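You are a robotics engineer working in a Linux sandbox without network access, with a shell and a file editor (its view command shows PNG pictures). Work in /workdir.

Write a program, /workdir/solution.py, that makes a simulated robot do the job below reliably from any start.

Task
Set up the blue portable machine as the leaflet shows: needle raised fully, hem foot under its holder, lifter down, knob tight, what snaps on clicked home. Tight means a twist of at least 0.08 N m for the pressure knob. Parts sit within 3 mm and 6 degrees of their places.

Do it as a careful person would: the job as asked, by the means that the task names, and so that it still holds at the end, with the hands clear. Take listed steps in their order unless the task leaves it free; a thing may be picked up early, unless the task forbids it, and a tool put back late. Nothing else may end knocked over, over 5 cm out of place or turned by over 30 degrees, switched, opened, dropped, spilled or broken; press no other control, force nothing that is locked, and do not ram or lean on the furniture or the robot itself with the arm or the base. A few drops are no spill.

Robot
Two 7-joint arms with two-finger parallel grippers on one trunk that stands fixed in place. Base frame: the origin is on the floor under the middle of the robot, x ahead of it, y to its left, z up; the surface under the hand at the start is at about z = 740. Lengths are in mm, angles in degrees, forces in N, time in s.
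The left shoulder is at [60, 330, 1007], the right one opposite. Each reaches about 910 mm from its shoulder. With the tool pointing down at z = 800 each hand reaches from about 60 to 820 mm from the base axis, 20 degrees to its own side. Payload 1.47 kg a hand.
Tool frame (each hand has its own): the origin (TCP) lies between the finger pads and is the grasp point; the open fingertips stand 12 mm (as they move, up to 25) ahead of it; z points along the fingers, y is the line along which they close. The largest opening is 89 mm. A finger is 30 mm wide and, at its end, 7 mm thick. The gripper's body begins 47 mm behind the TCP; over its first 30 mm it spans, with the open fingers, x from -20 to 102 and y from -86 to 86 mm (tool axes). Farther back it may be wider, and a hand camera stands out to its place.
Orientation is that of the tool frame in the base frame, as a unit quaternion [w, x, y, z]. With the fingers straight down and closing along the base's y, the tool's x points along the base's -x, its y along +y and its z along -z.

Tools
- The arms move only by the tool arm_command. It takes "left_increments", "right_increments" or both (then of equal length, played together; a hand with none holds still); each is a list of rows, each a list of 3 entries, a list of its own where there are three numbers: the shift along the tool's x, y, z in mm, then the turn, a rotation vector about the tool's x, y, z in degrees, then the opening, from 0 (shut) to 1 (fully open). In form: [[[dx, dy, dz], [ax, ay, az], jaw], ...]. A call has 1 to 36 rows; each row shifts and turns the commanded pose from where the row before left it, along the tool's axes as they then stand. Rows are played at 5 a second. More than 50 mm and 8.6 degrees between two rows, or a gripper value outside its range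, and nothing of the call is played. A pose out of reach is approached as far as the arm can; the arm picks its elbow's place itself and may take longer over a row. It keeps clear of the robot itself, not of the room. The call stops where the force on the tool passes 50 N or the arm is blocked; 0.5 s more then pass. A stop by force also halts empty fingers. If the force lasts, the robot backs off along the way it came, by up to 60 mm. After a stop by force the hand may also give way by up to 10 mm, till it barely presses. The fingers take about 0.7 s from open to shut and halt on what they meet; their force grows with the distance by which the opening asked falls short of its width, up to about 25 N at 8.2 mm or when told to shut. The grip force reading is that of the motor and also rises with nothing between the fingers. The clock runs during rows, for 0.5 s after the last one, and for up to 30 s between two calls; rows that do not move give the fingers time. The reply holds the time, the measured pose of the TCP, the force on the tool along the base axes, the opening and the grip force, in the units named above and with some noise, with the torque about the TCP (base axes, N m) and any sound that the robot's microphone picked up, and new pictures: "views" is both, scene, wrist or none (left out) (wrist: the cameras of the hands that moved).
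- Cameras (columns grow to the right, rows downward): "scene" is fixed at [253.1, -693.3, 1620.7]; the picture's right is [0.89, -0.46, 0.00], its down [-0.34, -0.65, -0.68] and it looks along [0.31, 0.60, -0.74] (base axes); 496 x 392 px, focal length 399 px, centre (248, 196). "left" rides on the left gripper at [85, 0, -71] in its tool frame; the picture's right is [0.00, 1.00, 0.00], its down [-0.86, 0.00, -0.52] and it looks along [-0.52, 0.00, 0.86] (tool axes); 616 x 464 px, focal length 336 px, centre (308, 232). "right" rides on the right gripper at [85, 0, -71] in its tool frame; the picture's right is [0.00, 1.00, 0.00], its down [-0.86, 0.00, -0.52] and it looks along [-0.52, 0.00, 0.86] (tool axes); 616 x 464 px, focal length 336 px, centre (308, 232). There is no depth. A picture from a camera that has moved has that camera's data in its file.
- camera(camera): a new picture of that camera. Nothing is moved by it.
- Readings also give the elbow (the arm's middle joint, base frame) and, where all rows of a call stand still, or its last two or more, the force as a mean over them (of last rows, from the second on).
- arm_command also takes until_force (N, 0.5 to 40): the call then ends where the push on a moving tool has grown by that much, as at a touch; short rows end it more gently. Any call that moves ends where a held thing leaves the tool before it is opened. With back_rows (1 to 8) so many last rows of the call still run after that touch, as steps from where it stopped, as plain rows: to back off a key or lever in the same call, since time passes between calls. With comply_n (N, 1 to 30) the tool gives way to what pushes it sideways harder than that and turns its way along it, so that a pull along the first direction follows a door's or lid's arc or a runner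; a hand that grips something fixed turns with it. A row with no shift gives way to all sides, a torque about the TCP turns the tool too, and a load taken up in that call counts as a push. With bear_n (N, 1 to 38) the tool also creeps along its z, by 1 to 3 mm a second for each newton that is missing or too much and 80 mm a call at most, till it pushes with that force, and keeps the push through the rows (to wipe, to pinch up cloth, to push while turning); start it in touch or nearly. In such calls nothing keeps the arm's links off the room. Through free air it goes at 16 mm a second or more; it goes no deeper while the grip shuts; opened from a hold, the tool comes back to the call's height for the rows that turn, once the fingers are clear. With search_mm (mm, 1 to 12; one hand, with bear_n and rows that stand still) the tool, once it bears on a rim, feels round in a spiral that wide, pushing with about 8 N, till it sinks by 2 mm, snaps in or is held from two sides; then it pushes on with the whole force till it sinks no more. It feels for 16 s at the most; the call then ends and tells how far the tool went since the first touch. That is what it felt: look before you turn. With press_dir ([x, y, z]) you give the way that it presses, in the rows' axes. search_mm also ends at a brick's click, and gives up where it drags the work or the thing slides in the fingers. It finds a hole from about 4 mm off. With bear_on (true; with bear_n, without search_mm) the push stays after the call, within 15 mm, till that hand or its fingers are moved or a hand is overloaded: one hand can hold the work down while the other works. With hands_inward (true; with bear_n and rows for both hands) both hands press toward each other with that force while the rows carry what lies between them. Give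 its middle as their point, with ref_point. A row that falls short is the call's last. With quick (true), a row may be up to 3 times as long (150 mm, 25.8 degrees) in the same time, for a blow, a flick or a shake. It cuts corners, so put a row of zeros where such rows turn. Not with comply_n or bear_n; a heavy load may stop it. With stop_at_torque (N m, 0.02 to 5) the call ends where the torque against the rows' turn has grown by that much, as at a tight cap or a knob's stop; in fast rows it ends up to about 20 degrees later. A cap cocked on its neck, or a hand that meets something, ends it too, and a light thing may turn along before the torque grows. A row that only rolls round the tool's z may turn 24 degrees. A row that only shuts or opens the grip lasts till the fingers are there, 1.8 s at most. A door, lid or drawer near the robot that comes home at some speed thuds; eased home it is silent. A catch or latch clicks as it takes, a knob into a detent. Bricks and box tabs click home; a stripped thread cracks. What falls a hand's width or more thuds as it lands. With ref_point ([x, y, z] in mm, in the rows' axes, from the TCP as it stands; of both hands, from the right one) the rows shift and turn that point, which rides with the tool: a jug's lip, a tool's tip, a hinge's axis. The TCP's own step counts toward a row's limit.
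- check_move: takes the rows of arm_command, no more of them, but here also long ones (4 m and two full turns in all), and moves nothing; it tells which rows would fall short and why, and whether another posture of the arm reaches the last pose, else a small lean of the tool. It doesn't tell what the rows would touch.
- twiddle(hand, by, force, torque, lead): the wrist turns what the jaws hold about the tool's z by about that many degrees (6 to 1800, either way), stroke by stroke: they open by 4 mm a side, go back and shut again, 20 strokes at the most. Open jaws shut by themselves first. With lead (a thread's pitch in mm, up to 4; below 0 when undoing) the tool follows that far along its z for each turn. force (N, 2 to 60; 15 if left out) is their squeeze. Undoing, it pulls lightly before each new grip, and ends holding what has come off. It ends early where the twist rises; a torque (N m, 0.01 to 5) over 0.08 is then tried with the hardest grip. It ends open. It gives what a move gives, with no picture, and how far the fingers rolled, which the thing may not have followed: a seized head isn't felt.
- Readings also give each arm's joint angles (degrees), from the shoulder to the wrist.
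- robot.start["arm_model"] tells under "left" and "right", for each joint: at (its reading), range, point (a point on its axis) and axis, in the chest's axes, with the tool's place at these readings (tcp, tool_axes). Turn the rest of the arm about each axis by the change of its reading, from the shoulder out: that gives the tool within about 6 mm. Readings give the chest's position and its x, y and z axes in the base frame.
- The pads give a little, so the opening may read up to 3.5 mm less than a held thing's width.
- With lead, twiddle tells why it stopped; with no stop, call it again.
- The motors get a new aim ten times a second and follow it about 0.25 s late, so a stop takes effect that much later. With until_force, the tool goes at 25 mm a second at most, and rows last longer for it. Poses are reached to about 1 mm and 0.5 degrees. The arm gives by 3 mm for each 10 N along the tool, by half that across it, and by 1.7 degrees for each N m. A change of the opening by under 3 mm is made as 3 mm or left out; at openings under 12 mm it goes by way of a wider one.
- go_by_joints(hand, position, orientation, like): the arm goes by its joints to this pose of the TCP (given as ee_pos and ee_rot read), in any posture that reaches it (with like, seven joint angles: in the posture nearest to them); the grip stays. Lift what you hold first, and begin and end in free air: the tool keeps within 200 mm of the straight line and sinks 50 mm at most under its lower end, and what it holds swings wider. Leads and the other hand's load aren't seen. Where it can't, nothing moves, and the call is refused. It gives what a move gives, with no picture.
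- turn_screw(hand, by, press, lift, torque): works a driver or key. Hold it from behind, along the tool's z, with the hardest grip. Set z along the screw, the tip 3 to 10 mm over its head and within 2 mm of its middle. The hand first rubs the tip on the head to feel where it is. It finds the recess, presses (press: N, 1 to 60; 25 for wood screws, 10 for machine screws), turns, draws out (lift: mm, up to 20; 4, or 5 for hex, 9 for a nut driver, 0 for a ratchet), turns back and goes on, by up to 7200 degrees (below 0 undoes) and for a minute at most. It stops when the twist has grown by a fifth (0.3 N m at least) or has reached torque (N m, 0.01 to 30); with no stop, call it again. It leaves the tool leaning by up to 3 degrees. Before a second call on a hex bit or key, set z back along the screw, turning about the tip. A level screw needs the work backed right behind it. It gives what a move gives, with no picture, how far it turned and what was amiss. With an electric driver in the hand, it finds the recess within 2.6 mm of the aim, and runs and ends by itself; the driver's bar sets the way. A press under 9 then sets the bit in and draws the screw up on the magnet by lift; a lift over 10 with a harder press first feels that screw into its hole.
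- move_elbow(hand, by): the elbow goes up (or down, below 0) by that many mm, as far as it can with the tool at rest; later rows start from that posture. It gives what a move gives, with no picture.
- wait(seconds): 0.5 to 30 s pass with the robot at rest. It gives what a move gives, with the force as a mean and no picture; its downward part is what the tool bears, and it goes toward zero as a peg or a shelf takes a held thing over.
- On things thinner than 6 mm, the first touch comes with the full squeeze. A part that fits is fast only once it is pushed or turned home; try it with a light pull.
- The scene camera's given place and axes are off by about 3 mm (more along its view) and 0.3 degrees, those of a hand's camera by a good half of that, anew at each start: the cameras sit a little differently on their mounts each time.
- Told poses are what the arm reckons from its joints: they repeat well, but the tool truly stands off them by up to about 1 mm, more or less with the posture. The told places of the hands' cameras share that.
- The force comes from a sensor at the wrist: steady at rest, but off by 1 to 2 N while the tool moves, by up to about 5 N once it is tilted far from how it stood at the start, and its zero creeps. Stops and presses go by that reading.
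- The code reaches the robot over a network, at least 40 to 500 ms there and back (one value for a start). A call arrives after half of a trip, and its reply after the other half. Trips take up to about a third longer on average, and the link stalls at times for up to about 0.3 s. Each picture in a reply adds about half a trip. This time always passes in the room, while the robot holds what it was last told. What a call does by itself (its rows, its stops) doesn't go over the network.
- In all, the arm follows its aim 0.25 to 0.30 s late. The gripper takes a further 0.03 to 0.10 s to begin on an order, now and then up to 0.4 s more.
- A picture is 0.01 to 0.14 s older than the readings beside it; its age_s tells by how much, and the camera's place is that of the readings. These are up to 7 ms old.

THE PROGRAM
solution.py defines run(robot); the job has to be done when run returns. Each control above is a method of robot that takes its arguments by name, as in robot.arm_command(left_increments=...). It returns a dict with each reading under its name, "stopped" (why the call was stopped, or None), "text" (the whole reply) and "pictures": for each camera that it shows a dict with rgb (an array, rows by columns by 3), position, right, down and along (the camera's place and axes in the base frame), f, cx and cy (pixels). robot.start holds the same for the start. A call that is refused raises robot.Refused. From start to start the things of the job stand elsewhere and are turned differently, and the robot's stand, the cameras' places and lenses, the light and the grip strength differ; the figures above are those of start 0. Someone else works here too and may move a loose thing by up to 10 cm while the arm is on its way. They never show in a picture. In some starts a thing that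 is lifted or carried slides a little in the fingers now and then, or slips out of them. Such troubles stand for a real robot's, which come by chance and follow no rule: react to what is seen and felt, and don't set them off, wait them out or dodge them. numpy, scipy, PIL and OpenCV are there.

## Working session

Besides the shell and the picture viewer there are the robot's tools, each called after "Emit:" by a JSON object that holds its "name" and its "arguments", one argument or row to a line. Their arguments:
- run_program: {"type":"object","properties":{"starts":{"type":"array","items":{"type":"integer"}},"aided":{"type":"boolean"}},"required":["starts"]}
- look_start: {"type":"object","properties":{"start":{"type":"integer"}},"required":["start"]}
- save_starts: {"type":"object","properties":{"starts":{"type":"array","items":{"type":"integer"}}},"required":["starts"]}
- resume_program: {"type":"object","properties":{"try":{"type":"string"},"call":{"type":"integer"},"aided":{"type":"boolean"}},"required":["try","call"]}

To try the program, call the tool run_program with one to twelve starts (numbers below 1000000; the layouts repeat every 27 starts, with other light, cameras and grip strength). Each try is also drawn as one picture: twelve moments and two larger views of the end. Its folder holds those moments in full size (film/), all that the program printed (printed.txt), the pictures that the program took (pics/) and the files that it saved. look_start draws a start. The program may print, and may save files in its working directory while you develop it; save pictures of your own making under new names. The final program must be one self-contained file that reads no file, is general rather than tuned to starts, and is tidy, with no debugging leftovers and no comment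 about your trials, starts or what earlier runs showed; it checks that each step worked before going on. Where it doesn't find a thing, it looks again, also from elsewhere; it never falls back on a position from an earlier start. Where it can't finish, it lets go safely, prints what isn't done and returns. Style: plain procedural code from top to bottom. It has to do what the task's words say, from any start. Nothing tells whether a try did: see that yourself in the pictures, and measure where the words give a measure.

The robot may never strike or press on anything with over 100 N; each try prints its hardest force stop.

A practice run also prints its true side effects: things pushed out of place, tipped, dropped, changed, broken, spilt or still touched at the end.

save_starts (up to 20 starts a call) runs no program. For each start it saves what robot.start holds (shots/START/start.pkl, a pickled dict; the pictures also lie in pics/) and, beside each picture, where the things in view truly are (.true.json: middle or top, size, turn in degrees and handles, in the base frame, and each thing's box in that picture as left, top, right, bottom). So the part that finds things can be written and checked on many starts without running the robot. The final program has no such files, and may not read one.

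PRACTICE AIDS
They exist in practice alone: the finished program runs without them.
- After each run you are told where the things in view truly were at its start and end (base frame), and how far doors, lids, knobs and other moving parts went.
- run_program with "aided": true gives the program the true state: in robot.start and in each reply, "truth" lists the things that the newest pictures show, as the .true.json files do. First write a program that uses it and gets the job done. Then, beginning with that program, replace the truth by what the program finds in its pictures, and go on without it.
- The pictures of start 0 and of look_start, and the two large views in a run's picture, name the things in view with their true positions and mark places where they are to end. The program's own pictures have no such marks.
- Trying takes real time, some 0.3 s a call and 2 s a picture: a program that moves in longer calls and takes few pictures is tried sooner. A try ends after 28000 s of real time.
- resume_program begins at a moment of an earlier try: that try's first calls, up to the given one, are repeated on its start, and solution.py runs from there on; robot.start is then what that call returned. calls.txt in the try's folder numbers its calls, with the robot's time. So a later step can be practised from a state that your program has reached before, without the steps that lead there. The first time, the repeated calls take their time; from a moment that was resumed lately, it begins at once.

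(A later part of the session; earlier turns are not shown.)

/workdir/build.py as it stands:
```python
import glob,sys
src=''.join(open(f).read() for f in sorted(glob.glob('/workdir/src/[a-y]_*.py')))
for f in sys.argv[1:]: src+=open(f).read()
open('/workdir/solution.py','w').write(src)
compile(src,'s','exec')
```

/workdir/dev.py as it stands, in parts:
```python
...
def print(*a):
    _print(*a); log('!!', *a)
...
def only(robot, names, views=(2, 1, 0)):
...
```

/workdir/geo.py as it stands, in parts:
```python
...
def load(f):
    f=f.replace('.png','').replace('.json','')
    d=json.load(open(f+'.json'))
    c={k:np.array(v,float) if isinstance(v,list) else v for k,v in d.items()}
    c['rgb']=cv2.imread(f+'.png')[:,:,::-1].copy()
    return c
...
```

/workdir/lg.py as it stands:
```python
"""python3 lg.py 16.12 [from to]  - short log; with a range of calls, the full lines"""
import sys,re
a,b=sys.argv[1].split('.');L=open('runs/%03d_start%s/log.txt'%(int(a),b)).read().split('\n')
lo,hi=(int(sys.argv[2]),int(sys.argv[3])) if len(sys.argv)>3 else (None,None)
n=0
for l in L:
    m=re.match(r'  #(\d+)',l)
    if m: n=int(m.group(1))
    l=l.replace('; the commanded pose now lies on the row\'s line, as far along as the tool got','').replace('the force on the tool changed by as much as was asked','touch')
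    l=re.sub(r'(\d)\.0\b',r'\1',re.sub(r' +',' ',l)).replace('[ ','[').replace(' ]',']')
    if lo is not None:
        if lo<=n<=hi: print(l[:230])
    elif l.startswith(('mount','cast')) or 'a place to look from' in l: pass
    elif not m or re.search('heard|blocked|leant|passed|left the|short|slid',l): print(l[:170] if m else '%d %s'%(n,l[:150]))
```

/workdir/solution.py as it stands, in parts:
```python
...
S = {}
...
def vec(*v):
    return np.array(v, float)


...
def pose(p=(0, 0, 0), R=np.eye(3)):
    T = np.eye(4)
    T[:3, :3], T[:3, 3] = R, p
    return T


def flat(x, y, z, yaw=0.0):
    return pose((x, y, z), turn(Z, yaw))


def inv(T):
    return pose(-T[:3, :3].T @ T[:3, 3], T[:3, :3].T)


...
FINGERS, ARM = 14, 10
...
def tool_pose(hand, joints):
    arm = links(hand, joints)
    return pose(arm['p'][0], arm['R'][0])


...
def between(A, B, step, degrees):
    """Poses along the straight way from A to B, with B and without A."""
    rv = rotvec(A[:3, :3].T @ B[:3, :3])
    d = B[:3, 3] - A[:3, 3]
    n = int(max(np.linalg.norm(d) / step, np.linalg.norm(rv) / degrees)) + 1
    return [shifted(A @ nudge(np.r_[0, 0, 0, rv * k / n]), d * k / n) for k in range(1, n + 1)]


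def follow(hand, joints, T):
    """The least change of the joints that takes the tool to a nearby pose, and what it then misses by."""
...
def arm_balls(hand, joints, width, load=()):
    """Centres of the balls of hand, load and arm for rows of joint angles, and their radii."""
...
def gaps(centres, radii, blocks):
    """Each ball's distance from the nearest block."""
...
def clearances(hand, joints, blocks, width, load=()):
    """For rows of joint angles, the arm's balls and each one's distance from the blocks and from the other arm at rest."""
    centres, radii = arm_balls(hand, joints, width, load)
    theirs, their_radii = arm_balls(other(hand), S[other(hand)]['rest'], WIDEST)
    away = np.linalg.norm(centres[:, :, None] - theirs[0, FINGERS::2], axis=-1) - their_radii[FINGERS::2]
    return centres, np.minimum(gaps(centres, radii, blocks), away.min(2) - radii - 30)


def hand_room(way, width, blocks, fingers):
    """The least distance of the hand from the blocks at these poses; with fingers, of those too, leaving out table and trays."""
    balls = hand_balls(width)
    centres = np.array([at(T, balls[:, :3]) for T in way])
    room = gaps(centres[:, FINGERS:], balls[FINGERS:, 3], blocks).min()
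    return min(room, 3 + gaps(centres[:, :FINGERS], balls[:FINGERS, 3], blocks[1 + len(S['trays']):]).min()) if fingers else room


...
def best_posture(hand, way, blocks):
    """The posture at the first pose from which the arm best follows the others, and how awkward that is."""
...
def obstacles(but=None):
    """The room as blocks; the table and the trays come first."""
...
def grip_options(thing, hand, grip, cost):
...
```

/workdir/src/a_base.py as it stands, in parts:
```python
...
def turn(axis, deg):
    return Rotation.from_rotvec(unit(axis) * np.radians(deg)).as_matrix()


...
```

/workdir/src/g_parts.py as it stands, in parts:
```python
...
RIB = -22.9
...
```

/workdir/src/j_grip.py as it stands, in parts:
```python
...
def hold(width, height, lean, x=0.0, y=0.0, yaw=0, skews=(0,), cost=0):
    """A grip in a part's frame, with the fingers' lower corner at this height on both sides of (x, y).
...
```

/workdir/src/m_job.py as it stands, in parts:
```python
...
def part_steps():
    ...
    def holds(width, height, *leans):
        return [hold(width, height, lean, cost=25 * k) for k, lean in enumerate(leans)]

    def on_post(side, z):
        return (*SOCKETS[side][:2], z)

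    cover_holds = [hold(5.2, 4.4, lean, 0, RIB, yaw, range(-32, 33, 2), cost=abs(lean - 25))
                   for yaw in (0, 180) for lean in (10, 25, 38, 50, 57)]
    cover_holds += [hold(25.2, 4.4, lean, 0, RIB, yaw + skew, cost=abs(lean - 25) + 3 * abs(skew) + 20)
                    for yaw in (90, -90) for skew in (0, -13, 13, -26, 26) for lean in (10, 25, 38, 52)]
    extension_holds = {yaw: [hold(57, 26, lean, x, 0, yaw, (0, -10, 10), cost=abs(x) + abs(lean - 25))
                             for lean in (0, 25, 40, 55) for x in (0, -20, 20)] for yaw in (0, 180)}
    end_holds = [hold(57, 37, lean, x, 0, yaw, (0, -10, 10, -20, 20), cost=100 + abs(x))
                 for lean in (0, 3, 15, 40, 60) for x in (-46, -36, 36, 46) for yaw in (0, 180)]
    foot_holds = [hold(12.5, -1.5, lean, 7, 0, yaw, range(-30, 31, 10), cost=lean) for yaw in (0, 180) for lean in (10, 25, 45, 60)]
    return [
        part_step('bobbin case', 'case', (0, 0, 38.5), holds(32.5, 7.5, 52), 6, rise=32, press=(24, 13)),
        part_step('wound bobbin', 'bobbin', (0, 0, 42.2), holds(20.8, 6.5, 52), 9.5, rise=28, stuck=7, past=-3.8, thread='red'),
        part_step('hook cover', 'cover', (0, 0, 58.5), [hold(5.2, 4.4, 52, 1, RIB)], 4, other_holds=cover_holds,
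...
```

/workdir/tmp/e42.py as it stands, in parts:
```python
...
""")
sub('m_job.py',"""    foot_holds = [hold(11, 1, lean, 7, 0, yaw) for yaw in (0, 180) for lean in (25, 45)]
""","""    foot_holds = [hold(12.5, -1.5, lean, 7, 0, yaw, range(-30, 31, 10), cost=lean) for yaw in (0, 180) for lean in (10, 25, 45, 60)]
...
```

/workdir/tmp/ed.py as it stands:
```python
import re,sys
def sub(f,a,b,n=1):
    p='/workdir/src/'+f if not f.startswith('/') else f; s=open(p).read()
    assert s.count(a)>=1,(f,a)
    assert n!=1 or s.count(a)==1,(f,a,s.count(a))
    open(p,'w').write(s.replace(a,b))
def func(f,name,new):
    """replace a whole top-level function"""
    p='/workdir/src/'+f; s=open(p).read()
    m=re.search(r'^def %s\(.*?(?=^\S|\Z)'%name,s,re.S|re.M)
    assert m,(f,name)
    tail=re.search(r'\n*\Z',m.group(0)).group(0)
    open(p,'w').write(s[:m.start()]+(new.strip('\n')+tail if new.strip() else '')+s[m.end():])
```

```bash
cd /workdir && python3 - <<'E'
import sys; sys.path.insert(0,'tmp')
from ed import *
sub('m_job.py',"""    cover_holds += [hold(25.2, 4.4, lean, 0, RIB, yaw + skew, cost=abs(lean - 25) + 3 * abs(skew) + 20)
                    for yaw in (90, -90) for skew in (0, -13, 13, -26, 26) for lean in (10, 25, 38, 52)]
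""","""    for yaw in [square + skew for square in (90, -90) for skew in range(-48, 49, 6)]:
        c, s, _ = turn(Z, yaw) @ X
        cover_holds += [hold(25.2 * abs(s) + 5.2 * abs(c), 4.4, lean, lean / 26 * c, RIB + lean / 26 * s, yaw,
                             cost=abs(lean - 25) + 3 * abs(abs(yaw) - 90) + 20) for lean in (10, 25, 38, 45, 52, 60)]
""")
E
cat > x13.py <<'E'
def run(robot):
    only(robot, ['hook cover'], (0,))
E
python3 build.py dev.py x13.py; python3 lg.py 42.22 205 250 | cut -c1-200
```

```text
 #205 t371 l [525.4 264.4 1163.6] F [-2.8 0.3 0.7] tz 0.01 w 57.4 
 refused [-6, -36, 18, 144, 75, 10, -59] [13, -26, 3, 136, 112, -11, -99] it found no way there; nothing moved
 #206 t374 l [535.4 309.7 1129.5] F [-3.3 0.1 2.] tz -0.01 w 57.4 
 refused [-0, -29, 14, 142, 95, -5, -77] [34, -16, -13, 129, 148, -32, -138] it found no way there; nothing moved
 #207 t377 l [474.4 281.2 1013.9] F [-1.7 0.3 0.1] tz -0.02 w 57.4 
 #208 t378 l [474.7 280.9 1053.9] F [-1.9 0.4 -0.2] tz -0.03 w 57.4 
 #209 t380 l [524.2 262.9 1168.6] F [-2.7 0.3 0.6] tz 0.00 w 57.4 
 refused [-8, -37, 20, 144, 76, 11, -60] [12, -27, 4, 136, 113, -10, -100] it found no way there; nothing moved
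 #210 t383 l [535.7 309.5 1133.1] F [-2.9 0.5 1.1] tz -0.00 w 57.4 
 refused [-5, -30, 18, 141, 98, -3, -79] [34, -16, -13, 129, 148, -32, -138] it found no way there; nothing moved
 #211 t386 l [474.2 281.5 1013.] F [-1.7 0.2 0.] tz -0.01 w 57.4 
 #212 t388 l [414.3 288.4 1163.2] F [-2. 0.3 -0.1] tz -0.02 w 57.4 
 #213 t390 l [474.5 248.1 1263.9] F [-2.3 0.2 0.6] tz 0.01 w 57.4 
 #214 t392 l [524.1 291.7 1274.6] F [-3. 0.3 1.1] tz 0.00 w 57.4 
 refused [1, -38, 5, 135, 92, 13, -80] [17, -27, -4, 132, 120, -10, -109] it found no way there; nothing moved
 #215 t395 l [543.4 319.2 1162.6] F [-3.2 0.7 1.] tz -0.01 w 57.4 
 refused [1, -30, 10, 139, 96, -2, -80] [34, -16, -13, 129, 148, -32, -138] it found no way there; nothing moved
 #216 t398 l [473.3 281.1 1013.7] F [-1.8 0.2 -0.1] tz -0.01 w 57.4 
travel refused
begin_at the place of the bed extension 1.5s no arm reaches the place of the bed extension
!! Trying again: no arm reaches the place of the bed extension
 #217 t400 l [507.2 196.8 1120.9] F [-2.8 0.2 1.] tz 0.00 w 57.4 travel 
 refused [4, -32, 24, 148, 75, -5, -37] [38, -20, 9, 140, 106, -36, -50] it found no way there; nothing moved
 #218 t403 l [468.9 182.4 1077.] F [-2.6 0.4 0.3] tz -0.02 w 57.4 
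 #219 t404 l [469.1 182.5 1117.7] F [-2.6 0.4 0.4] tz -0.01 w 57.4 
 #220 t406 l [460.5 147. 1213.6] F [-3.1 1. 0.9] tz 0.02 w 57.4 
 refused [7, -42, 30, 145, 84, -9, -14] [39, -25, 12, 139, 109, -38, -38] it found no way there; nothing moved
 #221 t409 l [447.2 164.2 1117.7] F [-2.8 0.6 0.5] tz -0.02 w 57.4 
 #222 t410 l [447.3 163.9 1157.9] F [-2.8 0.5 0.3] tz -0.01 w 57.4 
 #223 t412 l [448.6 141.3 1241.2] F [-3.2 0. 0.7] tz 0.01 w 57.4 
 refused [12, -44, 25, 145, 78, -8, 1] [41, -26, 10, 139, 108, -37, -31] it found no way there; nothing moved
 #224 t415 l [447.9 161.2 1129.1] F [-2.7 0.6 0.5] tz -0.01 w 57.4 
 #225 t417 l [448.1 160.9 1169.6] F [-2.8 0.5 0.7] tz -0.00 w 57.4 
 #226 t418 l [450.1 144.1 1245.1] F [-2.7 0.8 0.7] tz 0.01 w 57.4 
 refused [10, -45, 27, 144, 80, -7, 4] [41, -26, 10, 138, 109, -38, -30] it found no way there; nothing moved
 #227 t421 l [447.9 163. 1128.6] F [-2.7 0.6 0.4] tz -0.02 w 57.4 
travel refused
 #228 t423 l [431.8 147. 1193.9] F [-2.6 0.8 0.6] tz 0.01 w 57.4 travel 
 refused [8, -49, 33, 152, 81, -7, 2] [38, -34, 16, 147, 110, -35, -38] it found no way there; nothing moved
 #229 t426 l [415.7 171.9 1116.] F [-2.6 0.5 0.3] tz -0.01 w 57.4 
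 #230 t427 l [415.4 171.8 1156.8] F [-2.5 0.6 0.3] tz 0.00 w 57.4 
 #231 t429 l [414.1 150.6 1221.2] F [-2.2 0.5 0.5] tz 0.02 w 57.4 
 refused [13, -53, 27, 153, 80, -6, -6] [39, -37, 14, 148, 108, -33, -41] it found no way there; nothing moved
 #232 t432 l [415.9 173. 1129.7] F [-2.7 0.4 0.6] tz 0.00 w 57.4 
 #233 t433 l [415.8 173.6 1169.3] F [-2.6 0.4 0.2] tz -0.01 w 57.4 
 #234 t435 l [421.1 160. 1215.6] F [-2.5 0.9 0.8] tz 0.01 w 57.4 
 refused [16, -51, 23, 153, 82, -8, -12] [40, -36, 12, 148, 108, -34, -44] it found no way there; nothing moved
 #235 t438 l [416.6 176.6 1122.3] F [-2.7 0.6 0.3] tz -0.00 w 57.4 
 refused [-8, -66, 42, 162, 65, 14, 13] [16, -51, 28, 154, 89, -12, -18] it found no way there; nothing moved
 #236 t440 l [411.9 160.5 1200.1] F [-2.1 0.5 0.2] tz -0.00 w 57.4 
 refused [15, -53, 28, 156, 80, -11, -9] [41, -37, 13, 145, 112, -39, -50] it found no way there; nothing moved
 #237 t443 l [404.1 186.1 1140.1] F [-2.7 0.7 0.6] tz -0.01 w 57.4 
travel refused
 #238 t445 l [341.9 84.6 1081.2] F [-1.1 -0.1 -0.1] tz -0.01 w 57.4 travel 
 #239 t447 l [309.9 99.3 1024.4] F [-0.5 0. -0.8] tz -0.00 w 57.4 
 #240 t449 l [357.6 147.4 1006.4] F [-1.9 1.5 -1.3] tz -0.02 w 57.4 
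begin_at a place to look from 1.2s ('left', 'cost 99', 'head 59 lean 39', [57, -15, -2, 131, -36, 85, 126])
 #241 t450 l [357.5 147.4 1006.4] F [-1.7 1.4 -1.1] tz -0.02 w 57.4 
 #242 P28 picture left w 57.4
held moved [0.6 0. -0.8 -0. 0.1 -0.2] 0.87
 #243 t452 l [318.2 35.1 1006.4] F [-1.3 0. -0.2] tz -0.01 w 57.4 travel 
begin_at a place to look from 0.1s ('left', 'cost 72', 'head 0 lean 39', [59, -30, 6, 147, -43, 52, 89])
 #244 t454 l [318.1 35.2 1006.3] F [-1.6 0.3 -0.2] tz -0.02 w 57.4 
 #245 P29 picture left w 57.4
held moved [0.5 0. -0.6 -0. 0.2 -0.2] 0.85
 #246 t458 l [349.9 105.3 904.5] F [-1.8 0.7 -0.6] tz -0.02 w 57.4 travel 
 #247 t459 l [361.9 205.3 832.6] F [-1.8 1.7 -1.4] tz -0.01 w 57.4 
begin_at a bare place on the table 1.2s ('left', 'cost 86', 'head 60 lean 40', [76, -5, -31, 150, -50, 58, 142])
 #248 t460 l [361.8 205. 832.6] F [-1.9 1.7 -1.3] tz -0.01 w 57.4 
 #249 P30 picture left w 57.4
held moved [0.5 0.1 -0.7 -0. 0.2 -0.3] 0.87
 #250 t462 l [362.2 204.3 815.8] F [-1.8 1.9 -1.2] tz -0.02 w 57.4 
```

Emit:
{"name": "run_program", "arguments": {
  "starts": [20,47]
}}

```text
start 20: the program ran to its end; ended at 277 s after 126 calls; force stops 0; side effects: none; picture: runs/043_start20/film.png
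truly, at the start (base frame, mm): bobbin case middle [571.0, 412.0, 750.0], turned -95.0 degrees; wound bobbin middle [555.0, 344.0, 750.0], turned -95.0 degrees; bed extension middle [428.0, 99.0, 765.0], turned -146.0 degrees; rolled hem foot middle [496.0, 421.0, 758.0], turned -95.0 degrees; spool felt middle [595.0, -296.0, 754.0], turned -65.0 degrees; cotton reel middle [709.0, -243.0, 765.0], turned -65.0 degrees; spool felt middle [623.0, -355.0, 754.0], turned -65.0 degrees; cotton reel middle [736.0, -302.0, 765.0], turned -65.0 degrees; hook cover middle [778.0, 63.0, 746.0], turned -37.0 degrees; unwound bobbin middle [495.0, 349.0, 750.0], turned -95.0 degrees; pressure knob middle [605.0, 322.0, 752.0], turned -95.0 degrees; spool post middle [763.0, -218.0, 784.0], turned -65.0 degrees; spool cap middle [652.0, -270.0, 751.0], turned -65.0 degrees; spool post middle [784.0, -263.0, 784.0], turned -65.0 degrees; spool cap middle [679.0, -329.0, 751.0], turned -65.0 degrees; balance wheel middle [648.0, -140.0, 926.0], turned to -0.0 degrees (shut 0.0, open 200.0)
truly, at the end (base frame, mm): bobbin case middle [571.0, 412.0, 750.0], turned -95.0 degrees; wound bobbin middle [555.0, 344.0, 750.0], turned -95.0 degrees; bed extension middle [477.0, 142.0, 765.0], turned -155.0 degrees; rolled hem foot middle [496.0, 421.0, 758.0], turned -95.0 degrees; spool felt middle [595.0, -296.0, 754.0], turned -65.0 degrees; cotton reel middle [709.0, -243.0, 765.0], turned -65.0 degrees; spool felt middle [623.0, -355.0, 754.0], turned -65.0 degrees; cotton reel middle [736.0, -302.0, 765.0], turned -65.0 degrees; hook cover middle [593.0, 135.0, 804.0], turned -90.0 degrees; pressure knob middle [605.0, 322.0, 752.0], turned -95.0 degrees; spool post middle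 [763.0, -218.0, 784.0], turned -65.0 degrees; spool cap middle [652.0, -270.0, 751.0], turned -65.0 degrees; spool post middle [784.0, -263.0, 784.0], turned -65.0 degrees; spool cap middle [679.0, -329.0, 751.0], turned -65.0 degrees; balance wheel middle [648.0, -139.0, 926.0], turned to -0.0 degrees (shut 0.0, open 200.0); foot lifter middle [611.0, 73.0, 890.0], turned to 0.3 degrees (shut 0.0, open 50.0)
truly, parts that move: balance wheel turns from 0 (shut) to 200 (open) degrees: -0 at the start, -0 to -0 on the way, -0 at the end; foot lifter turns from 0 (shut) to 50 (open) degrees: 0.1 at the start, 0.1 to 0.3 on the way, 0.3 at the end; needle rod slides from -1 (shut) to 21 (open) mm: -0 at the start, -0 to -0 on the way, -0 at the end
Trying again: the jaws did not shut on the hook cover
Trying again: the hook cover is not where it was seen

start 47: the program ran to its end; ended at 333 s after 170 calls; force stops 0; side effects: none; picture: runs/043_start47/film.png
truly, at the start (base frame, mm): bobbin case middle [571.0, 413.0, 750.0], turned -95.0 degrees; wound bobbin middle [554.0, 344.0, 750.0], turned -95.0 degrees; bed extension middle [428.0, 99.0, 765.0], turned -146.0 degrees; rolled hem foot middle [496.0, 421.0, 758.0], turned -95.0 degrees; spool felt middle [596.0, -296.0, 754.0], turned -65.0 degrees; cotton reel middle [709.0, -243.0, 765.0], turned -65.0 degrees; spool felt middle [623.0, -355.0, 754.0], turned -65.0 degrees; cotton reel middle [736.0, -302.0, 765.0], turned -65.0 degrees; hook cover middle [778.0, 64.0, 746.0], turned -37.0 degrees; unwound bobbin middle [495.0, 350.0, 750.0], turned -95.0 degrees; pressure knob middle [605.0, 322.0, 752.0], turned -95.0 degrees; spool post middle [763.0, -217.0, 784.0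], turned -65.0 degrees; spool cap middle [652.0, -269.0, 751.0], turned -65.0 degrees; spool post middle [784.0, -263.0, 784.0], turned -65.0 degrees; spool cap middle [679.0, -328.0, 751.0], turned -65.0 degrees; foot lifter middle [611.0, 73.0, 890.0], turned to 0.1 degrees (shut 0.0, open 50.0)
truly, at the end (base frame, mm): bobbin case middle [571.0, 413.0, 750.0], turned -95.0 degrees; wound bobbin middle [554.0, 344.0, 750.0], turned -95.0 degrees; bed extension middle [428.0, 99.0, 765.0], turned -146.0 degrees; spool felt middle [596.0, -296.0, 754.0], turned -65.0 degrees; cotton reel middle [709.0, -243.0, 765.0], turned -65.0 degrees; spool felt middle [623.0, -355.0, 754.0], turned -65.0 degrees; cotton reel middle [736.0, -302.0, 765.0], turned -65.0 degrees; hook cover middle [593.0, 135.0, 804.0], turned -90.0 degrees; pressure knob middle [605.0, 322.0, 752.0], turned -95.0 degrees; spool post middle [763.0, -217.0, 784.0], turned -65.0 degrees; spool cap middle [652.0, -269.0, 751.0], turned -65.0 degrees; spool post middle [784.0, -263.0, 784.0], turned -65.0 degrees; spool cap middle [679.0, -328.0, 751.0], turned -65.0 degrees; balance wheel middle [648.0, -140.0, 926.0], turned to -0.0 degrees (shut 0.0, open 200.0); foot lifter middle [611.0, 73.0, 890.0], turned to 0.3 degrees (shut 0.0, open 50.0); hook parts tray middle [578.0, 377.0, 748.0], turned -95.0 degrees
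truly, parts that move: foot lifter turns from 0 (shut) to 50 (open) degrees: 0.1 at the start, 0.1 to 0.3 on the way, 0.3 at the end; balance wheel turns from 0 (shut) to 200 (open) degrees: -0 at the start, -0 to -0 on the way, -0 at the end; needle rod slides from -1 (shut) to 21 (open) mm: -0 at the start, -0 to -0 on the way, -0 at the end; foot holder slides from 0 (shut) to 9 (open) mm: 0 at the start, 0 to 0 on the way, 0 at the end
Trying again: no arm reaches a place to look from
Trying again: stopped in row 4 (left hand): the arm was blocked; the commanded pose is now the measured one
Trying again: stopped (left hand): the held thing left the tool; the commanded pose is now the measured one
```

```bash
cd /workdir && for n in 20 47; do echo "--- $n"; sed -n '/===== fit hook/,$p' runs/043_start$n/log.txt | grep -v "^marks\|^   height" | cut -c1-210 | sed 's/ \+/ /g; s/ tz [-0-9.]*//' | head -$((n==20?44:100)); done
```

```text
--- 20
===== fit hook cover call 15 t 28 cpu 13
travel refused
 #16 t60 l [ 398.3 162.2 1128.2] F [ 0.7 0.3 -0.1] w 88.9 travel 
 #17 t62 l [ 621. 17.5 1053.6] F [ 1.6 0.4 -0.3] w 88.9 
 #18 t64 l [865.9 145.8 988.3] F [ 2.8 2.1 -0.2] w 88.9 
 #19 t66 l [794.6 61.4 838.9] F [2.8 0.9 0.1] w 88.9 
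 #20 t68 l [792.7 59.1 837.1] F [2.8 1.2 0.3] w 88.9 
begin_at the hook cover 51.5s ('left', 'cost 860', 'head -73 lean 52', [-19.0, 78.0, 62.0, 62.0, -14.0, 38.0, -70.0])
 #21 t69 l [792.6 58.7 837.5] F [2.7 1.3 0.3] w 88.9 
 #22 P4 picture left w 88.9
notice 1.7s cover(778,63,740|52 0.84)
locate cover [778.4 63.8 740. 0. 0. 52.3] 0.84 
 #23 t73 l [793.8 58.6 791. ] F [2.6 1. 0.6] w 35.7 
 #24 t74 l [793.8 58.6 791.2] F [2.6 1.1 0.5] w 35.7 
 #25 P5 picture left w 35.7
locate cover [778.6 63.7 740. 0. 0. 52.3] 0.86 
 #26 t76 l [794.7 57.8 791. ] F [2.7 1.3 0.5] w 35.7 
 #27 t77 l [794.3 58.1 772. ] F [3.3 1.1 1.6] w 36.1 until_force=6 
 #28 t78 l [794.3 58.2 771.9] F [2.3 1.2 2.7] w 36.1 
 #29 t80 l [794.1 58.5 772.9] F [3.2 1.7 3.8] w 6.1 
 #30 t82 l [794. 58.8 771.8] F [3.5 1.9 3.5] w 36.1 
 #31 t83 l [793.9 56.7 790.1] F [2.8 1.3 0.5] w 36.1 
 #32 t84 l [792.9 59.5 792.8] F [2.6 1.3 0.4] w 36.1 until_force=10 
 #33 t86 l [792.8 58.9 837.7] F [2.2 1.2 0.3] w 36.1 until_force=10 
!! Trying again: the jaws did not shut on the hook cover
 #34 t99 l [ 825.2 259. 1111.7] F [3.1 2. 0.5] w 36.1 travel 
 #35 t101 l [760.6 158.7 814.8] F [2.3 0.6 0.1] w 36.1 
 #36 t102 l [760.8 158.3 814.5] F [2.9 1.2 0.4] w 88.9 
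begin_at the hook cover 10.8s ('left', 'cost 773', 'head -79 lean 59', [-28.0, 70.0, 49.0, 70.0, 20.0, 47.0, -102.0])
 #37 t103 l [760.8 158.3 814.5] F [2.8 1.2 0.3] w 88.9 
 #38 P6 picture left w 88.9
notice 1.6s cover(772,37,741|107 0.93)
!! Trying again: the hook cover is not where it was seen
 #39 t122 l [767.2 161.4 810.5] F [2.4 1.3 0.4] w 88.9 travel 
 #40 t124 l [782.3 175.7 845.9] F [2.8 1. 0.5] w 88.9 
 #41 t126 l [ 616.3 5.9 1496.2] F [3.3 2.2 0.5] w 88.9 
 #42 t128 l [790.9 57.6 835.9] F [2.5 1.5 0.1] w 88.9 
 #43 t129 l [790.9 57.5 836.1] F [2.6 1.2 0.4] w 88.9 
begin_at the hook cover 16.2s ('left', 'cost 719', 'head -76 lean 57', [-13.0, 72.0, 47.0, 59.0, 17.0, 42.0, -90.0])
 #44 t130 l [790.9 57.5 836. ] F [2.6 1.2 0.3] w 88.9 
 #45 P7 picture left w 88.9
notice 1.9s cover(772,37,741|107 0.86)
locate cover [772.8 37.3 740. 0. 0. 107.2] 0.85 
 #46 t134 l [792.1 56.9 790.2] F [2.7 1.2 0.7] w 19.4 
--- 47
===== fit hook cover call 16 t 27 cpu 13
begin_at a place to look from 0.1s no arm reaches a place to look from
!! Trying again: no arm reaches a place to look from
begin_at a place to look from 0.0s ('left', 'cost 77', 'head 0 lean 31', [-11.0, -18.0, 1.0, 146.0, 14.0, 22.0, -22.0])
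 #17 t33 l [518.6 405.3 976. ] F [-0.2 0.4 0. ] w 88.8 
 #18 P4 picture left w 88.8
notice 4.2s bobbin(556,344,747|0 0.94 red) bobbin(496,349,746|0 0.92 ) case(572,412,750|0 0.84) foot(497,419,758|-4 0.73) knob(605,322,744|0 0.57)
 #19 t39 l [ 439.9 313.5 1129.9] F [-0.3 0.2 -0.1] w 88.8 travel 
 #20 t41 r [ 561.6 -271.9 975.8] F [0.3 0. 0. ] w 88.8 travel 
begin_at a place to look from 0.1s ('right', 'cost 97', 'head 30 lean 31', [-1.0, -9.0, 5.0, 136.0, 30.0, 28.0, -50.0])
 #21 t42 r [ 561.4 -272.8 976.2] F [ 0.4 0. -0.1] w 88.8 
 #22 P5 picture right w 88.8
notice 4.4s post(784,-262,746|0 0.97) post(762,-217,747|0 0.97) cap(677,-326,749|0 0.89) cap(650,-269,749|0 0.89) reel(734,-301,746|0 0.87 yellow) felt(595,-295,750|0 0.86) reel(707,-243,746|0 0.82 red) felt(62
 #23 t49 r [ 439.8 -313.3 1130.6] F [ 0.6 0.1 -0.3] w 88.8 travel 
 #24 t51 l [368.7 106.6 975.9] F [0.2 0. 0.2] w 88.8 travel 
begin_at a place to look from 0.1s ('left', 'cost 67', 'head 15 lean 31', [48.0, -28.0, 1.0, 148.0, -36.0, 51.0, 85.0])
 #25 t52 l [368.7 106.8 975.9] F [0.1 0.1 0.1] w 88.8 
 #26 P6 picture left w 88.8
notice 4.8s bobbin(556,343,745|0 1.00 red) bobbin(496,349,744|0 0.99 ) extension(429,98,742|-56 0.97)
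 #27 t60 l [ 704.7 159.1 1095.5] F [-0.2 0. 0. ] w 88.8 travel 
begin_at a place to look from 0.1s ('left', 'cost 102', 'head -14 lean 39', [25.0, 10.0, -11.0, 101.0, 4.0, 29.0, -3.0])
 #28 t60 l [ 704.3 158.8 1095.8] F [ 0. -0.1 0.1] w 88.8 
 #29 P7 picture left w 88.8
notice 3.3s cover(779,63,742|52 0.76) bobbin(556,343,744|0 0.73 red) knob(607,321,745|0 0.65)
travel refused
 #30 t92 l [ 789.3 339.6 1329.2] F [ 0.2 -0.2 -0.1] w 88.8 travel 
 #31 t94 l [848.5 187.9 926.6] F [0. 0.2 0.2] w 88.8 
 #32 t95 l [805.1 84.5 809.8] F [ 0. -0.2 0.2] w 88.8 
 #33 t96 l [794.2 59.1 839.8] F [-0.2 -0.3 0.4] w 88.8 
 #34 t97 l [793.9 58.5 839.7] F [-0.2 -0.2 0.4] w 88.8 
begin_at the hook cover 59.4s ('left', 'cost 838', 'head -67 lean 54', [-24.0, 81.0, 67.0, 70.0, -27.0, 29.0, -59.0])
 #35 t98 l [793.9 58.5 839.8] F [-0.1 -0.3 0.3] w 88.8 
 #36 P8 picture left w 88.8
notice 1.7s cover(779,62,741|52 0.81)
locate cover [779.3 62.9 740. 0. 0. 52.3] 0.86 
 #37 t102 l [795.3 57.8 798.5] F [0.2 0.1 0.3] w 36.0 the left wrist leant on something, up to 17 N | stopped in row 4 (left hand): the arm was blocked
 #38 t102 l [793.9 58.6 795.9] F [0. 0.1 0.4] w 36.0 until_force=10 the left wrist leant on something, up to 5 N
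 #39 t105 l [793.6 59.7 838.1] F [0.1 0.1 0.4] w 36.0 until_force=10 
!! Trying again: stopped in row 4 (left hand): the arm was blocked; the commanded pose is now the measured one
 #40 t107 l [ 793. 60. 1121.6] F [0. 0.1 0.5] w 36.0 travel 
 #41 t108 l [ 639.9 -58.6 1108.5] F [-0.3 0.2 0.3] w 36.0 
 #42 t110 l [ 559.2 47.4 1135.8] F [ 0. -0.2 0.4] w 36.0 
begin_at a place to look from 0.3s ('left', 'cost 93', 'head -29 lean 31', [9.0, -4.0, 20.0, 106.0, 3.0, 47.0, -2.0])
 #43 t113 l [ 559.2 47.6 1135.7] F [-0.3 -0.1 0.3] w 88.8 
 #44 t114 l [ 559.1 47.5 1135.5] F [-0.2 -0.1 0.4] w 88.8 
 #45 P9 picture left w 88.8
machine [594.1, 135.44, 740.0, -0.08]
travel refused
 #46 t146 l [ 552.4 116.8 1377.6] F [-0.2 0.3 0.3] w 88.8 travel 
 #47 t148 l [894.8 180.4 876.2] F [-0.2 -0.1 0. ] w 88.8 
 #48 t149 l [794.1 56.6 836.3] F [ 0.1 -0.1 0.7] w 88.8 
 #49 t150 l [794.2 57. 836.2] F [0.1 0.1 0.2] w 88.8 
begin_at the hook cover 51.0s ('left', 'cost 846', 'head -67 lean 51', [-25.0, 91.0, 81.0, 65.0, -51.0, 38.0, -47.0])
 #50 t151 l [794.2 57. 836.2] F [ 0.1 -0.1 0.2] w 88.8 
 #51 P10 picture left w 88.8
notice 1.8s cover(779,62,741|52 0.76)
locate cover [779.3 62.9 740. 0. 0. 52.3] 0.75 
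 #52 t155 l [794.3 57.4 791.6] F [0.1 0.1 0.5] w 36.7 
 #53 t156 l [794.3 57.4 791.8] F [0.1 0.1 0.5] w 36.7 
 #54 P11 picture left w 36.7
locate cover [779.5 62.7 740. 0. 0. 52.3] 0.82 
 #55 t157 l [793.8 56. 791.4] F [0.2 0. 0.4] w 36.7 
 #56 t158 l [794.6 57.7 772.6] F [0.1 0.3 2.6] w 36.7 until_force=6 
 #57 t159 l [794.3 57.6 772.4] F [1.9 0.1 3.8] w 37.2 
 #58 t160 l [794.4 57.6 772.5] F [-0.8 1.6 5. ] w 36.7 
 #59 t162 l [794.3 56.9 773.2] F [-0.4 -0.1 5.4] w 24.7 
 #60 t163 l [794.5 56.7 789.2] F [0. 0.2 0.1] w 24.7 
 #61 t164 l [793.4 57.1 816.5] F [0. 0.1 0.2] w 24.7 
 OTHER POSTURE [-24.0, 91.0, 79.0, 65.0, -50.0, 36.0, -49.0] [-18.0, 80.0, 83.0, 51.0, -45.0, 51.0, -46.0] [-23.0, 96.0, 79.0, 63.0, -48.0, 39.0, -49.0]
 #62 t166 l [779.3 52.3 771.2] F [-4.6 -0.9 -4.2] w 0.0 travel stopped (left hand): the held thing left the tool
begin_at a place to look from 0.8s stopped (left hand): the held thing left the tool; the commanded pose is now the measured one
!! Trying again: stopped (left hand): the held thing left the tool; the commanded pose is now the measured one
 #63 t169 l [ 779.9 52.2 1118.1] F [ 0.2 -0.1 0.7] w 0.0 travel 
 #64 t171 l [ 704.7 -33.9 1047.5] F [0.2 0.1 0.5] w 0.0 
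 #65 t173 l [ 741.2 117.9 1088.1] F [0.3 0.1 0.5] w 0.0 
 #66 t174 l [740.6 117.9 997.2] F [-0.2 0. 0.2] w 0.0 
begin_at a place to look from 0.4s ('left', 'cost 214', 'head -59 lean 39', [11.0, 30.0, -1.0, 82.0, 43.0, 47.0, -74.0])
 #67 t176 l [740.7 117.9 997.3] F [ 0. -0.2 0.2] w 88.8 
 #68 t177 l [740.7 117.8 997.4] F [ 0. -0.2 0.4] w 88.8 
 #69 P12 picture left w 88.8
notice 4.5s cover(771,43,743|-172 0.82)
 #70 t193 l [ 524.8 234.3 1474.4] F [ 0.4 -0.4 -0.6] w 88.8 travel 
 #71 t196 l [787.6 200.1 916.5] F [-0.2 0. 0.2] w 88.8 
 #72 t197 l [784.7 128.8 822. ] F [0. 0. 0.4] w 88.8 
 #73 t198 l [768.9 139.3 818.1] F [ 0.1 -0.1 0.4] w 88.8 
 #74 t200 l [769.2 140.1 817.8] F [0.2 0. 0.6] w 88.8 
begin_at the hook cover 9.8s ('left', 'cost 671', 'head -88 lean 60', [-8.0, 72.0, 19.0, 48.0, 46.0, 70.0, -110.0])
 #75 t200 l [769.2 140. 818.2] F [0. 0. 0.3] w 88.8 
 #76 P13 picture left w 88.8
notice 1.6s cover(770,42,741|-172 0.86)
locate cover [ 770.7 42. 740. -0. -0. -172.6] 0.82 
 #77 t204 l [767.2 76.7 789.5] F [ 0.1 -0.1 0.7] w 37.9 
 #78 t205 l [767.2 76.8 789.7] F [0.1 0.1 0.6] w 37.9 
 #79 P14 picture left w 37.9
locate cover [ 770.6 41.9 740. 0. -0. -172.8] 0.67 
 #80 t206 l [767. 76.8 789.5] F [ 0.4 -0.1 0.4] w 37.9 
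 #81 t208 l [768.3 77. 771.4] F [0. 1.2 3.1] w 37.9 until_force=6 
 #82 t209 l [768. 77. 771.4] F [1. 1. 3.6] w 37.7 
 #83 t210 l [768. 77. 771.3] F [1. 0.9 4.7] w 37.9 
 #84 t211 l [768.2 77.2 771.2] F [-0.9 1.5 6.2] w 37.9 
```

```bash
cd /workdir && grep -A1 "OTHER POSTURE" runs/03[0-9]*/log.txt runs/04*/log.txt | grep -v "^--" | sed 's/runs.0//; s/log.txt//; s/\.0//g' | cut -c1-190 | awk 'NR%2{a=$0;next}{print a; print "      " $0}' | tail -40; cat runs/03[0-9]*/log.txt runs/04*/log.txt | grep -c "OTHER POSTURE"; cat > tmp/t30.py <<'E'
import sys,pickle,glob; sys.path.insert(0,'.')
from solution import *
np.set_printoptions(precision=1,suppress=True,linewidth=200)
S.update(pickle.load(open('runs/043_start47/state_0016.pkl','rb')))
q=vec(-24.0, 81.0, 67.0, 70.0, -27.0, 29.0, -59.0)[None]; h='left'
T0=tool_pose(h,q[0]); T1=pose((795.3,57.8,798.5),T0[:3,:3])
for P in between(T0,T1,10,3): q,m=follow(h,q,P)
print(q,m)
c,r=arm_balls(h,q,36)
bl=obstacles()
for k in range(-17,0):
    g=[gaps(c[:,k:][:,:1],r[k:][:1],[b])[0,0] for b in bl]
    j=int(np.argmin(g)); print(c[0,k],r[k],'gap %.0f'%g[j],j,inv(bl[j][0])[:3,3],bl[j][1])
E
python3 build.py; python3 tmp/t30.py
```

```text
42_start29/:   OTHER POSTURE [141, 59, -87, 142, 59, 12, 15] [116, 47, -58, 138, 70, -7, -3] [116, 46, -58, 139, 63, -8, 4]
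      42_start29/-  #118 t203 l [467.9  31.1 825.5] F [ 0.9  0.  -0.1] tz 00 w 5.9  
42_start29/:   OTHER POSTURE [27, 3, 24, 104, 145, -46, -122] [42, 3, 6, 113, 136, -44, -105] [27, 3, 21, 113, 135, -44, -104]
      42_start29/-  #171 t298 l [ 480.9  101.  1014.8] F [ 1.  -0.2 -0.2] tz 01 w 57.6  
42_start29/:   OTHER POSTURE [18, 8, 11, 114, 86, 4, -58] [31, 4, 17, 113, 134, -45, -103] [24, 4, 25, 114, 133, -45, -101]
      42_start29/-  #200 t351 l [ 479.    99.6 1013.4] F [ 0.4 -0.2 -0.1] tz 04 w 0  
42_start29/:   OTHER POSTURE [41, 31, -4, 81, -1, 41, 1] [41, 8, -13, 98, 3, 47, -2] [35, 8, -7, 98, 2, 47, -1]
      42_start29/-  #262 t456 r [ 605.3  -31.2 1084.9] F [0.2 0.2 0. ] tz 00 w 25.6  
42_start29/:   OTHER POSTURE [35, 8, -7, 98, 2, 47, -1] [41, 9, -13, 104, 3, 41, -2] [34, 9, -6, 104, 2, 41, -1]
      42_start29/-  #263 t458 r [ 606.2  -31.8 1045.2] F [-0.1  0.4  0. ] tz 00 w 25.6  
42_start29/:   OTHER POSTURE [-33, -32, -19, 125, 25, 41, -32] [-46, -61, -31, 133, 2, 52, -0] [-68, -52, -22, 132, 26, 57, -19]
      42_start29/-  #449 t845 r [ 113.7 -682.1 1255.4] F [0.1 0.2 0. ] tz -01 w 5.2  
42_start29/:   OTHER POSTURE [19, 7, 17, 97, -43, 65, 82] [-9, 3, 8, 114, -86, 5, 74] [-0, 3, -1, 114, -86, 4, 74]
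      42_start29/-  #517 t960 r [ 694.7 -289.3 1098.5] F [-0.1  0.5  0.6] tz -00 w 36.7 travel 
42_start29/:   OTHER POSTURE [-0, 3, -1, 114, -86, 4, 74] [-37, -1, -1, 132, -130, -56, 66] [-19, -2, -19, 132, -130, -56, 66]
      42_start29/-  #518 t962 r [ 422.  -375.5  970.5] F [ 0.3  0.7 -0.1] tz 00 w 36.7  
42_start29/:   OTHER POSTURE [-20, -6, 14, 137, -42, 1, 26] [-49, -0, 23, 148, -88, -24, 56] [-29, -1, 3, 149, -87, -24, 54]
      42_start29/-  #554 t1022 r [ 498.4 -355.2  890.6] F [-0.2  0.8  0.8] tz 02 w 36  
42_start29/:   OTHER POSTURE [22, -21, 7, 121, -29, 52, 54] [-5, -10, -2, 164, 4, -14, -3] [-9, -10, 0, 164, -3, -14, 3]
      42_start29/-  #590 t1083 r [ 493.7 -389.3  889.2] F [0.2 0.6 0.1] tz -00 w 37.6  
42_start29/:   OTHER POSTURE [-11, 10, 3, 132, -4, -2, 3] [2, -1, -1, 124, 4, 18, -9] [-9, -1, 10, 124, 5, 18, -9]
      42_start29/-  #609 t1112 r [ 651.1 -316.3 1036.3] F [0.  0.3 0.2] tz 01 w 30.1  
42_start29/:   OTHER POSTURE [2, -13, 1, 126, -1, 50, 94] [17, 0, 17, 135, -70, 50, 125] [10, 0, 24, 135, -70, 50, 126]
      42_start29/-  #750 t1324 r [ 522.1 -175.1  925.7] F [-0.3  0.7  0.1] tz -00 w 88.7  
42_start29/:   OTHER POSTURE [45, -42, 19, 146, -55, 49, 74] [55, -107, 29, 167, 6, 53, 0] [101, -47, 24, 147, 125, -71, -107]
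      42_start29/-  #800 t1407 r [ 138.  -108.7 1164.1] F [-0.1  0.1  0.4] tz -01 w 88.7  
42_start30/:   OTHER POSTURE [-14, 21, 46, 132, 79, -33, -62] [-33, -7, 52, 117, 163, -31, -145] [-23, -6, 44, 117, 159, -32, -141]
      42_start30/-  #308 t507 l [ 516.   233.6 1013.6] F [ 0.6 -0.3  1.6] tz -00 w 64.4 travel 
42_start30/:   OTHER POSTURE [47, 4, -14, 124, 39, 3, -15] [38, 1, -5, 114, 0, 25, -0] [49, 1, -16, 114, 0, 25, -0]
      42_start30/-  #341 t563 l [ 575.6   -7.6 1086.6] F [-0.1 -0.7  2.3] tz 01 w 19.9  
42_start30/:   OTHER POSTURE [36, 2, -10, 153, 66, -23, -36] [37, -3, -11, 141, 42, -3, -23] [31, -3, -5, 140, 41, -3, -22]
      42_start30/-  #722 t1228 r [ 569.  -145.4  967. ] F [ 0.5 -0.1  2.4] tz 01 w 29  
42_start30/:   OTHER POSTURE [84, 4, -57, 133, 14, 11, 46] [136, 22, -109, 148, 36, -11, 85] [135, 22, -106, 146, 46, -11, 76]
      42_start30/-  #831 t1378 r [ 556.8 -176.5 1005.3] F [0.8 0.  1.1] tz 03 w 20.6  
42_start30/:   OTHER POSTURE [135, 22, -106, 146, 46, -11, 76] [81, 23, -60, 132, 22, -15, 98] [79, 23, -56, 131, 33, -15, 88]
      42_start30/-  #832 t1380 r [ 643.2 -150.2  965.5] F [ 1.  -0.1  1.2] tz 03 w 20.6  
43_start47/:   OTHER POSTURE [-24, 91, 79, 65, -50, 36, -49] [-18, 80, 83, 51, -45, 51, -46] [-23, 96, 79, 63, -48, 39, -49]
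      43_start47/-  #62 t166 l [779.3  52.3 771.2] F [-4.6 -0.9 -4.2] tz -01 w 0 travel stopped (left hand): the held thing left the tool
43_start47/:   OTHER POSTURE [69, 18, -12, 132, -59, 59, 143] [52, 3, -9, 133, -44, 58, 108] [59, 3, -16, 133, -43, 58, 107]
      43_start47/-  #123 t270 r [ 438.  -134.5  880.8] F [ 0.2  0.  -0.4] tz 00 w 6 travel 
382
[[-22.   85.2  66.3  66.5 -27.3  28.3 -61.8]] [0.]
[773.7 156.9 819.9] 17.0 gap 63 0 [543.3 135.5 640. ] [850. 900. 100.]
[767.7 171.  831.1] 17.0 gap 66 16 [625.1  25.8 771. ] [ 65.  152.5  31. ]
[740.4 143.2 819.3] 17.0 gap 36 16 [625.1  25.8 771. ] [ 65.  152.5  31. ]
[734.4 157.3 830.5] 17.0 gap 35 16 [625.1  25.8 771. ] [ 65.  152.5  31. ]
[788.3  70.  916.5] 24.0 gap 79 13 [648.9  26.8 940. ] [ 36.8 147.5  37. ]
[773.7 106.  909.1] 18.0 gap 70 12 [649.1 134.8 918.5] [36.8 39.5 58.5]
[744.9 176.6 893.1] 44.0 gap 15 12 [649.1 134.8 918.5] [36.8 39.5 58.5]
[730.8 210.1 919.7] 48.0 gap 9 12 [649.1 134.8 918.5] [36.8 39.5 58.5]
[718.2 239.8 943.3] 52.0 gap 21 12 [649.1 134.8 918.5] [36.8 39.5 58.5]
[648.  235.5 914.3] 58.0 gap 3 12 [649.1 134.8 918.5] [36.8 39.5 58.5]
[661.7 272.1 875.7] 46.0 gap 52 12 [649.1 134.8 918.5] [36.8 39.5 58.5]
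[620.8 313.9 890.8] 38.0 gap 93 30 [606.  322.  751.9] [11. 11.  8.]
[576.3 333.3 924.6] 42.0 gap 121 12 [649.1 134.8 918.5] [36.8 39.5 58.5]
[536.8 341.2 960.7] 54.0 gap 129 12 [649.1 134.8 918.5] [36.8 39.5 58.5]
[491.6 371.7 987.7] 60.0 gap 168 28 [497.6 420.1 761.4] [18.5  7.3  2.5]
[ 441.9  415.1 1011.1] 78.0 gap 172 28 [497.6 420.1 761.4] [18.5  7.3  2.5]
[ 350.4  395.3 1010.4] 92.0 gap 178 0 [543.3 135.5 640. ] [850. 900. 100.]
```

```bash
cd /workdir && cat > tmp/t33.py <<'E'
import sys,pickle,glob; sys.path.insert(0,'.')
from solution import *
np.set_printoptions(precision=1,suppress=True,linewidth=200)
S.update(pickle.load(open('runs/042_start20/state_0093.pkl','rb')))
th=[t for t in S['things'] if t['kind']=='cover'][0]; th['T']=flat(778.5,63.5,740,52.3)
bl=obstacles(th)
def ev(g):
    best=(9e9,0,0,0,0)
    for o in grip_options(th,'left',g,0):
        room=min(hand_room(o['way'],o['width'],bl,True),hand_room(o['way'][:1],o['gape'],bl,True))
        if room<0: continue
        q,c=best_posture('left',o['way'],bl)
        if q is None: continue
        q=q[None]; gap=99
        for P in [P for A,B in zip(o['way'],o['way'][1:]) for P in between(A,B,30,10)]:
            q,m=follow('left',q,P); gap=min(gap,clearances('left',q,bl,0)[1][0,-ARM:].min())
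        v=(c+o['cost']+5*max(0,15-room)+40*max(0,12-gap),room,gap,c,o['cost'])
        best=min(best,v)
    return '%3d/%3d/%4d/%3d'%best[1:] if best[0]<1000 else ' '*16
for name,w,x,y,h in (('rib',22,0,RIB,4.4),('near end',48.6,0,24,1),('corner',48.6,14,27,1)):
  print(name,'room/gap/strain/extra')
  for head in range(-92,-49,6):
    print(head,' '.join(ev(hold(w,h,lean,x,y,head-52.3)) for lean in (25,38,45,52,60,66)))
E
python3 tmp/t33.py
```

```text
rib room/gap/strain/extra
-92                                                                                                      
-86                                                                                                      
-80                                    12/  1/ 252/120   2/  8/ 155/140   8/ 23/ 129/  0   4/ 27/ 126/  0
-74                                    14/  4/ 208/120   8/  6/ 120/120   3/  8/  91/120   2/ 17/  73/120
-68                                     7/  3/ 235/120   9/  5/ 129/120   3/  7/ 117/120                 
-62                                                                                                      
-56                                                                                                      
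-50                                                                                                      
near end room/gap/strain/extra
-92                                                                                                      
-86                                                                                                      
-80                                                                                                      
-74                                                                                                      
-68                                                                                                      
-62                                                                                                      
-56                                                                                                      
-50                                                                                                      
corner room/gap/strain/extra
-92                                                                                                      
-86                                                                                                      
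-80                                                                                                      
-74                                                                                                      
-68                                                                                                      
-62                                                                                                      
-56                                                                                                      
-50                                                                                                      
```

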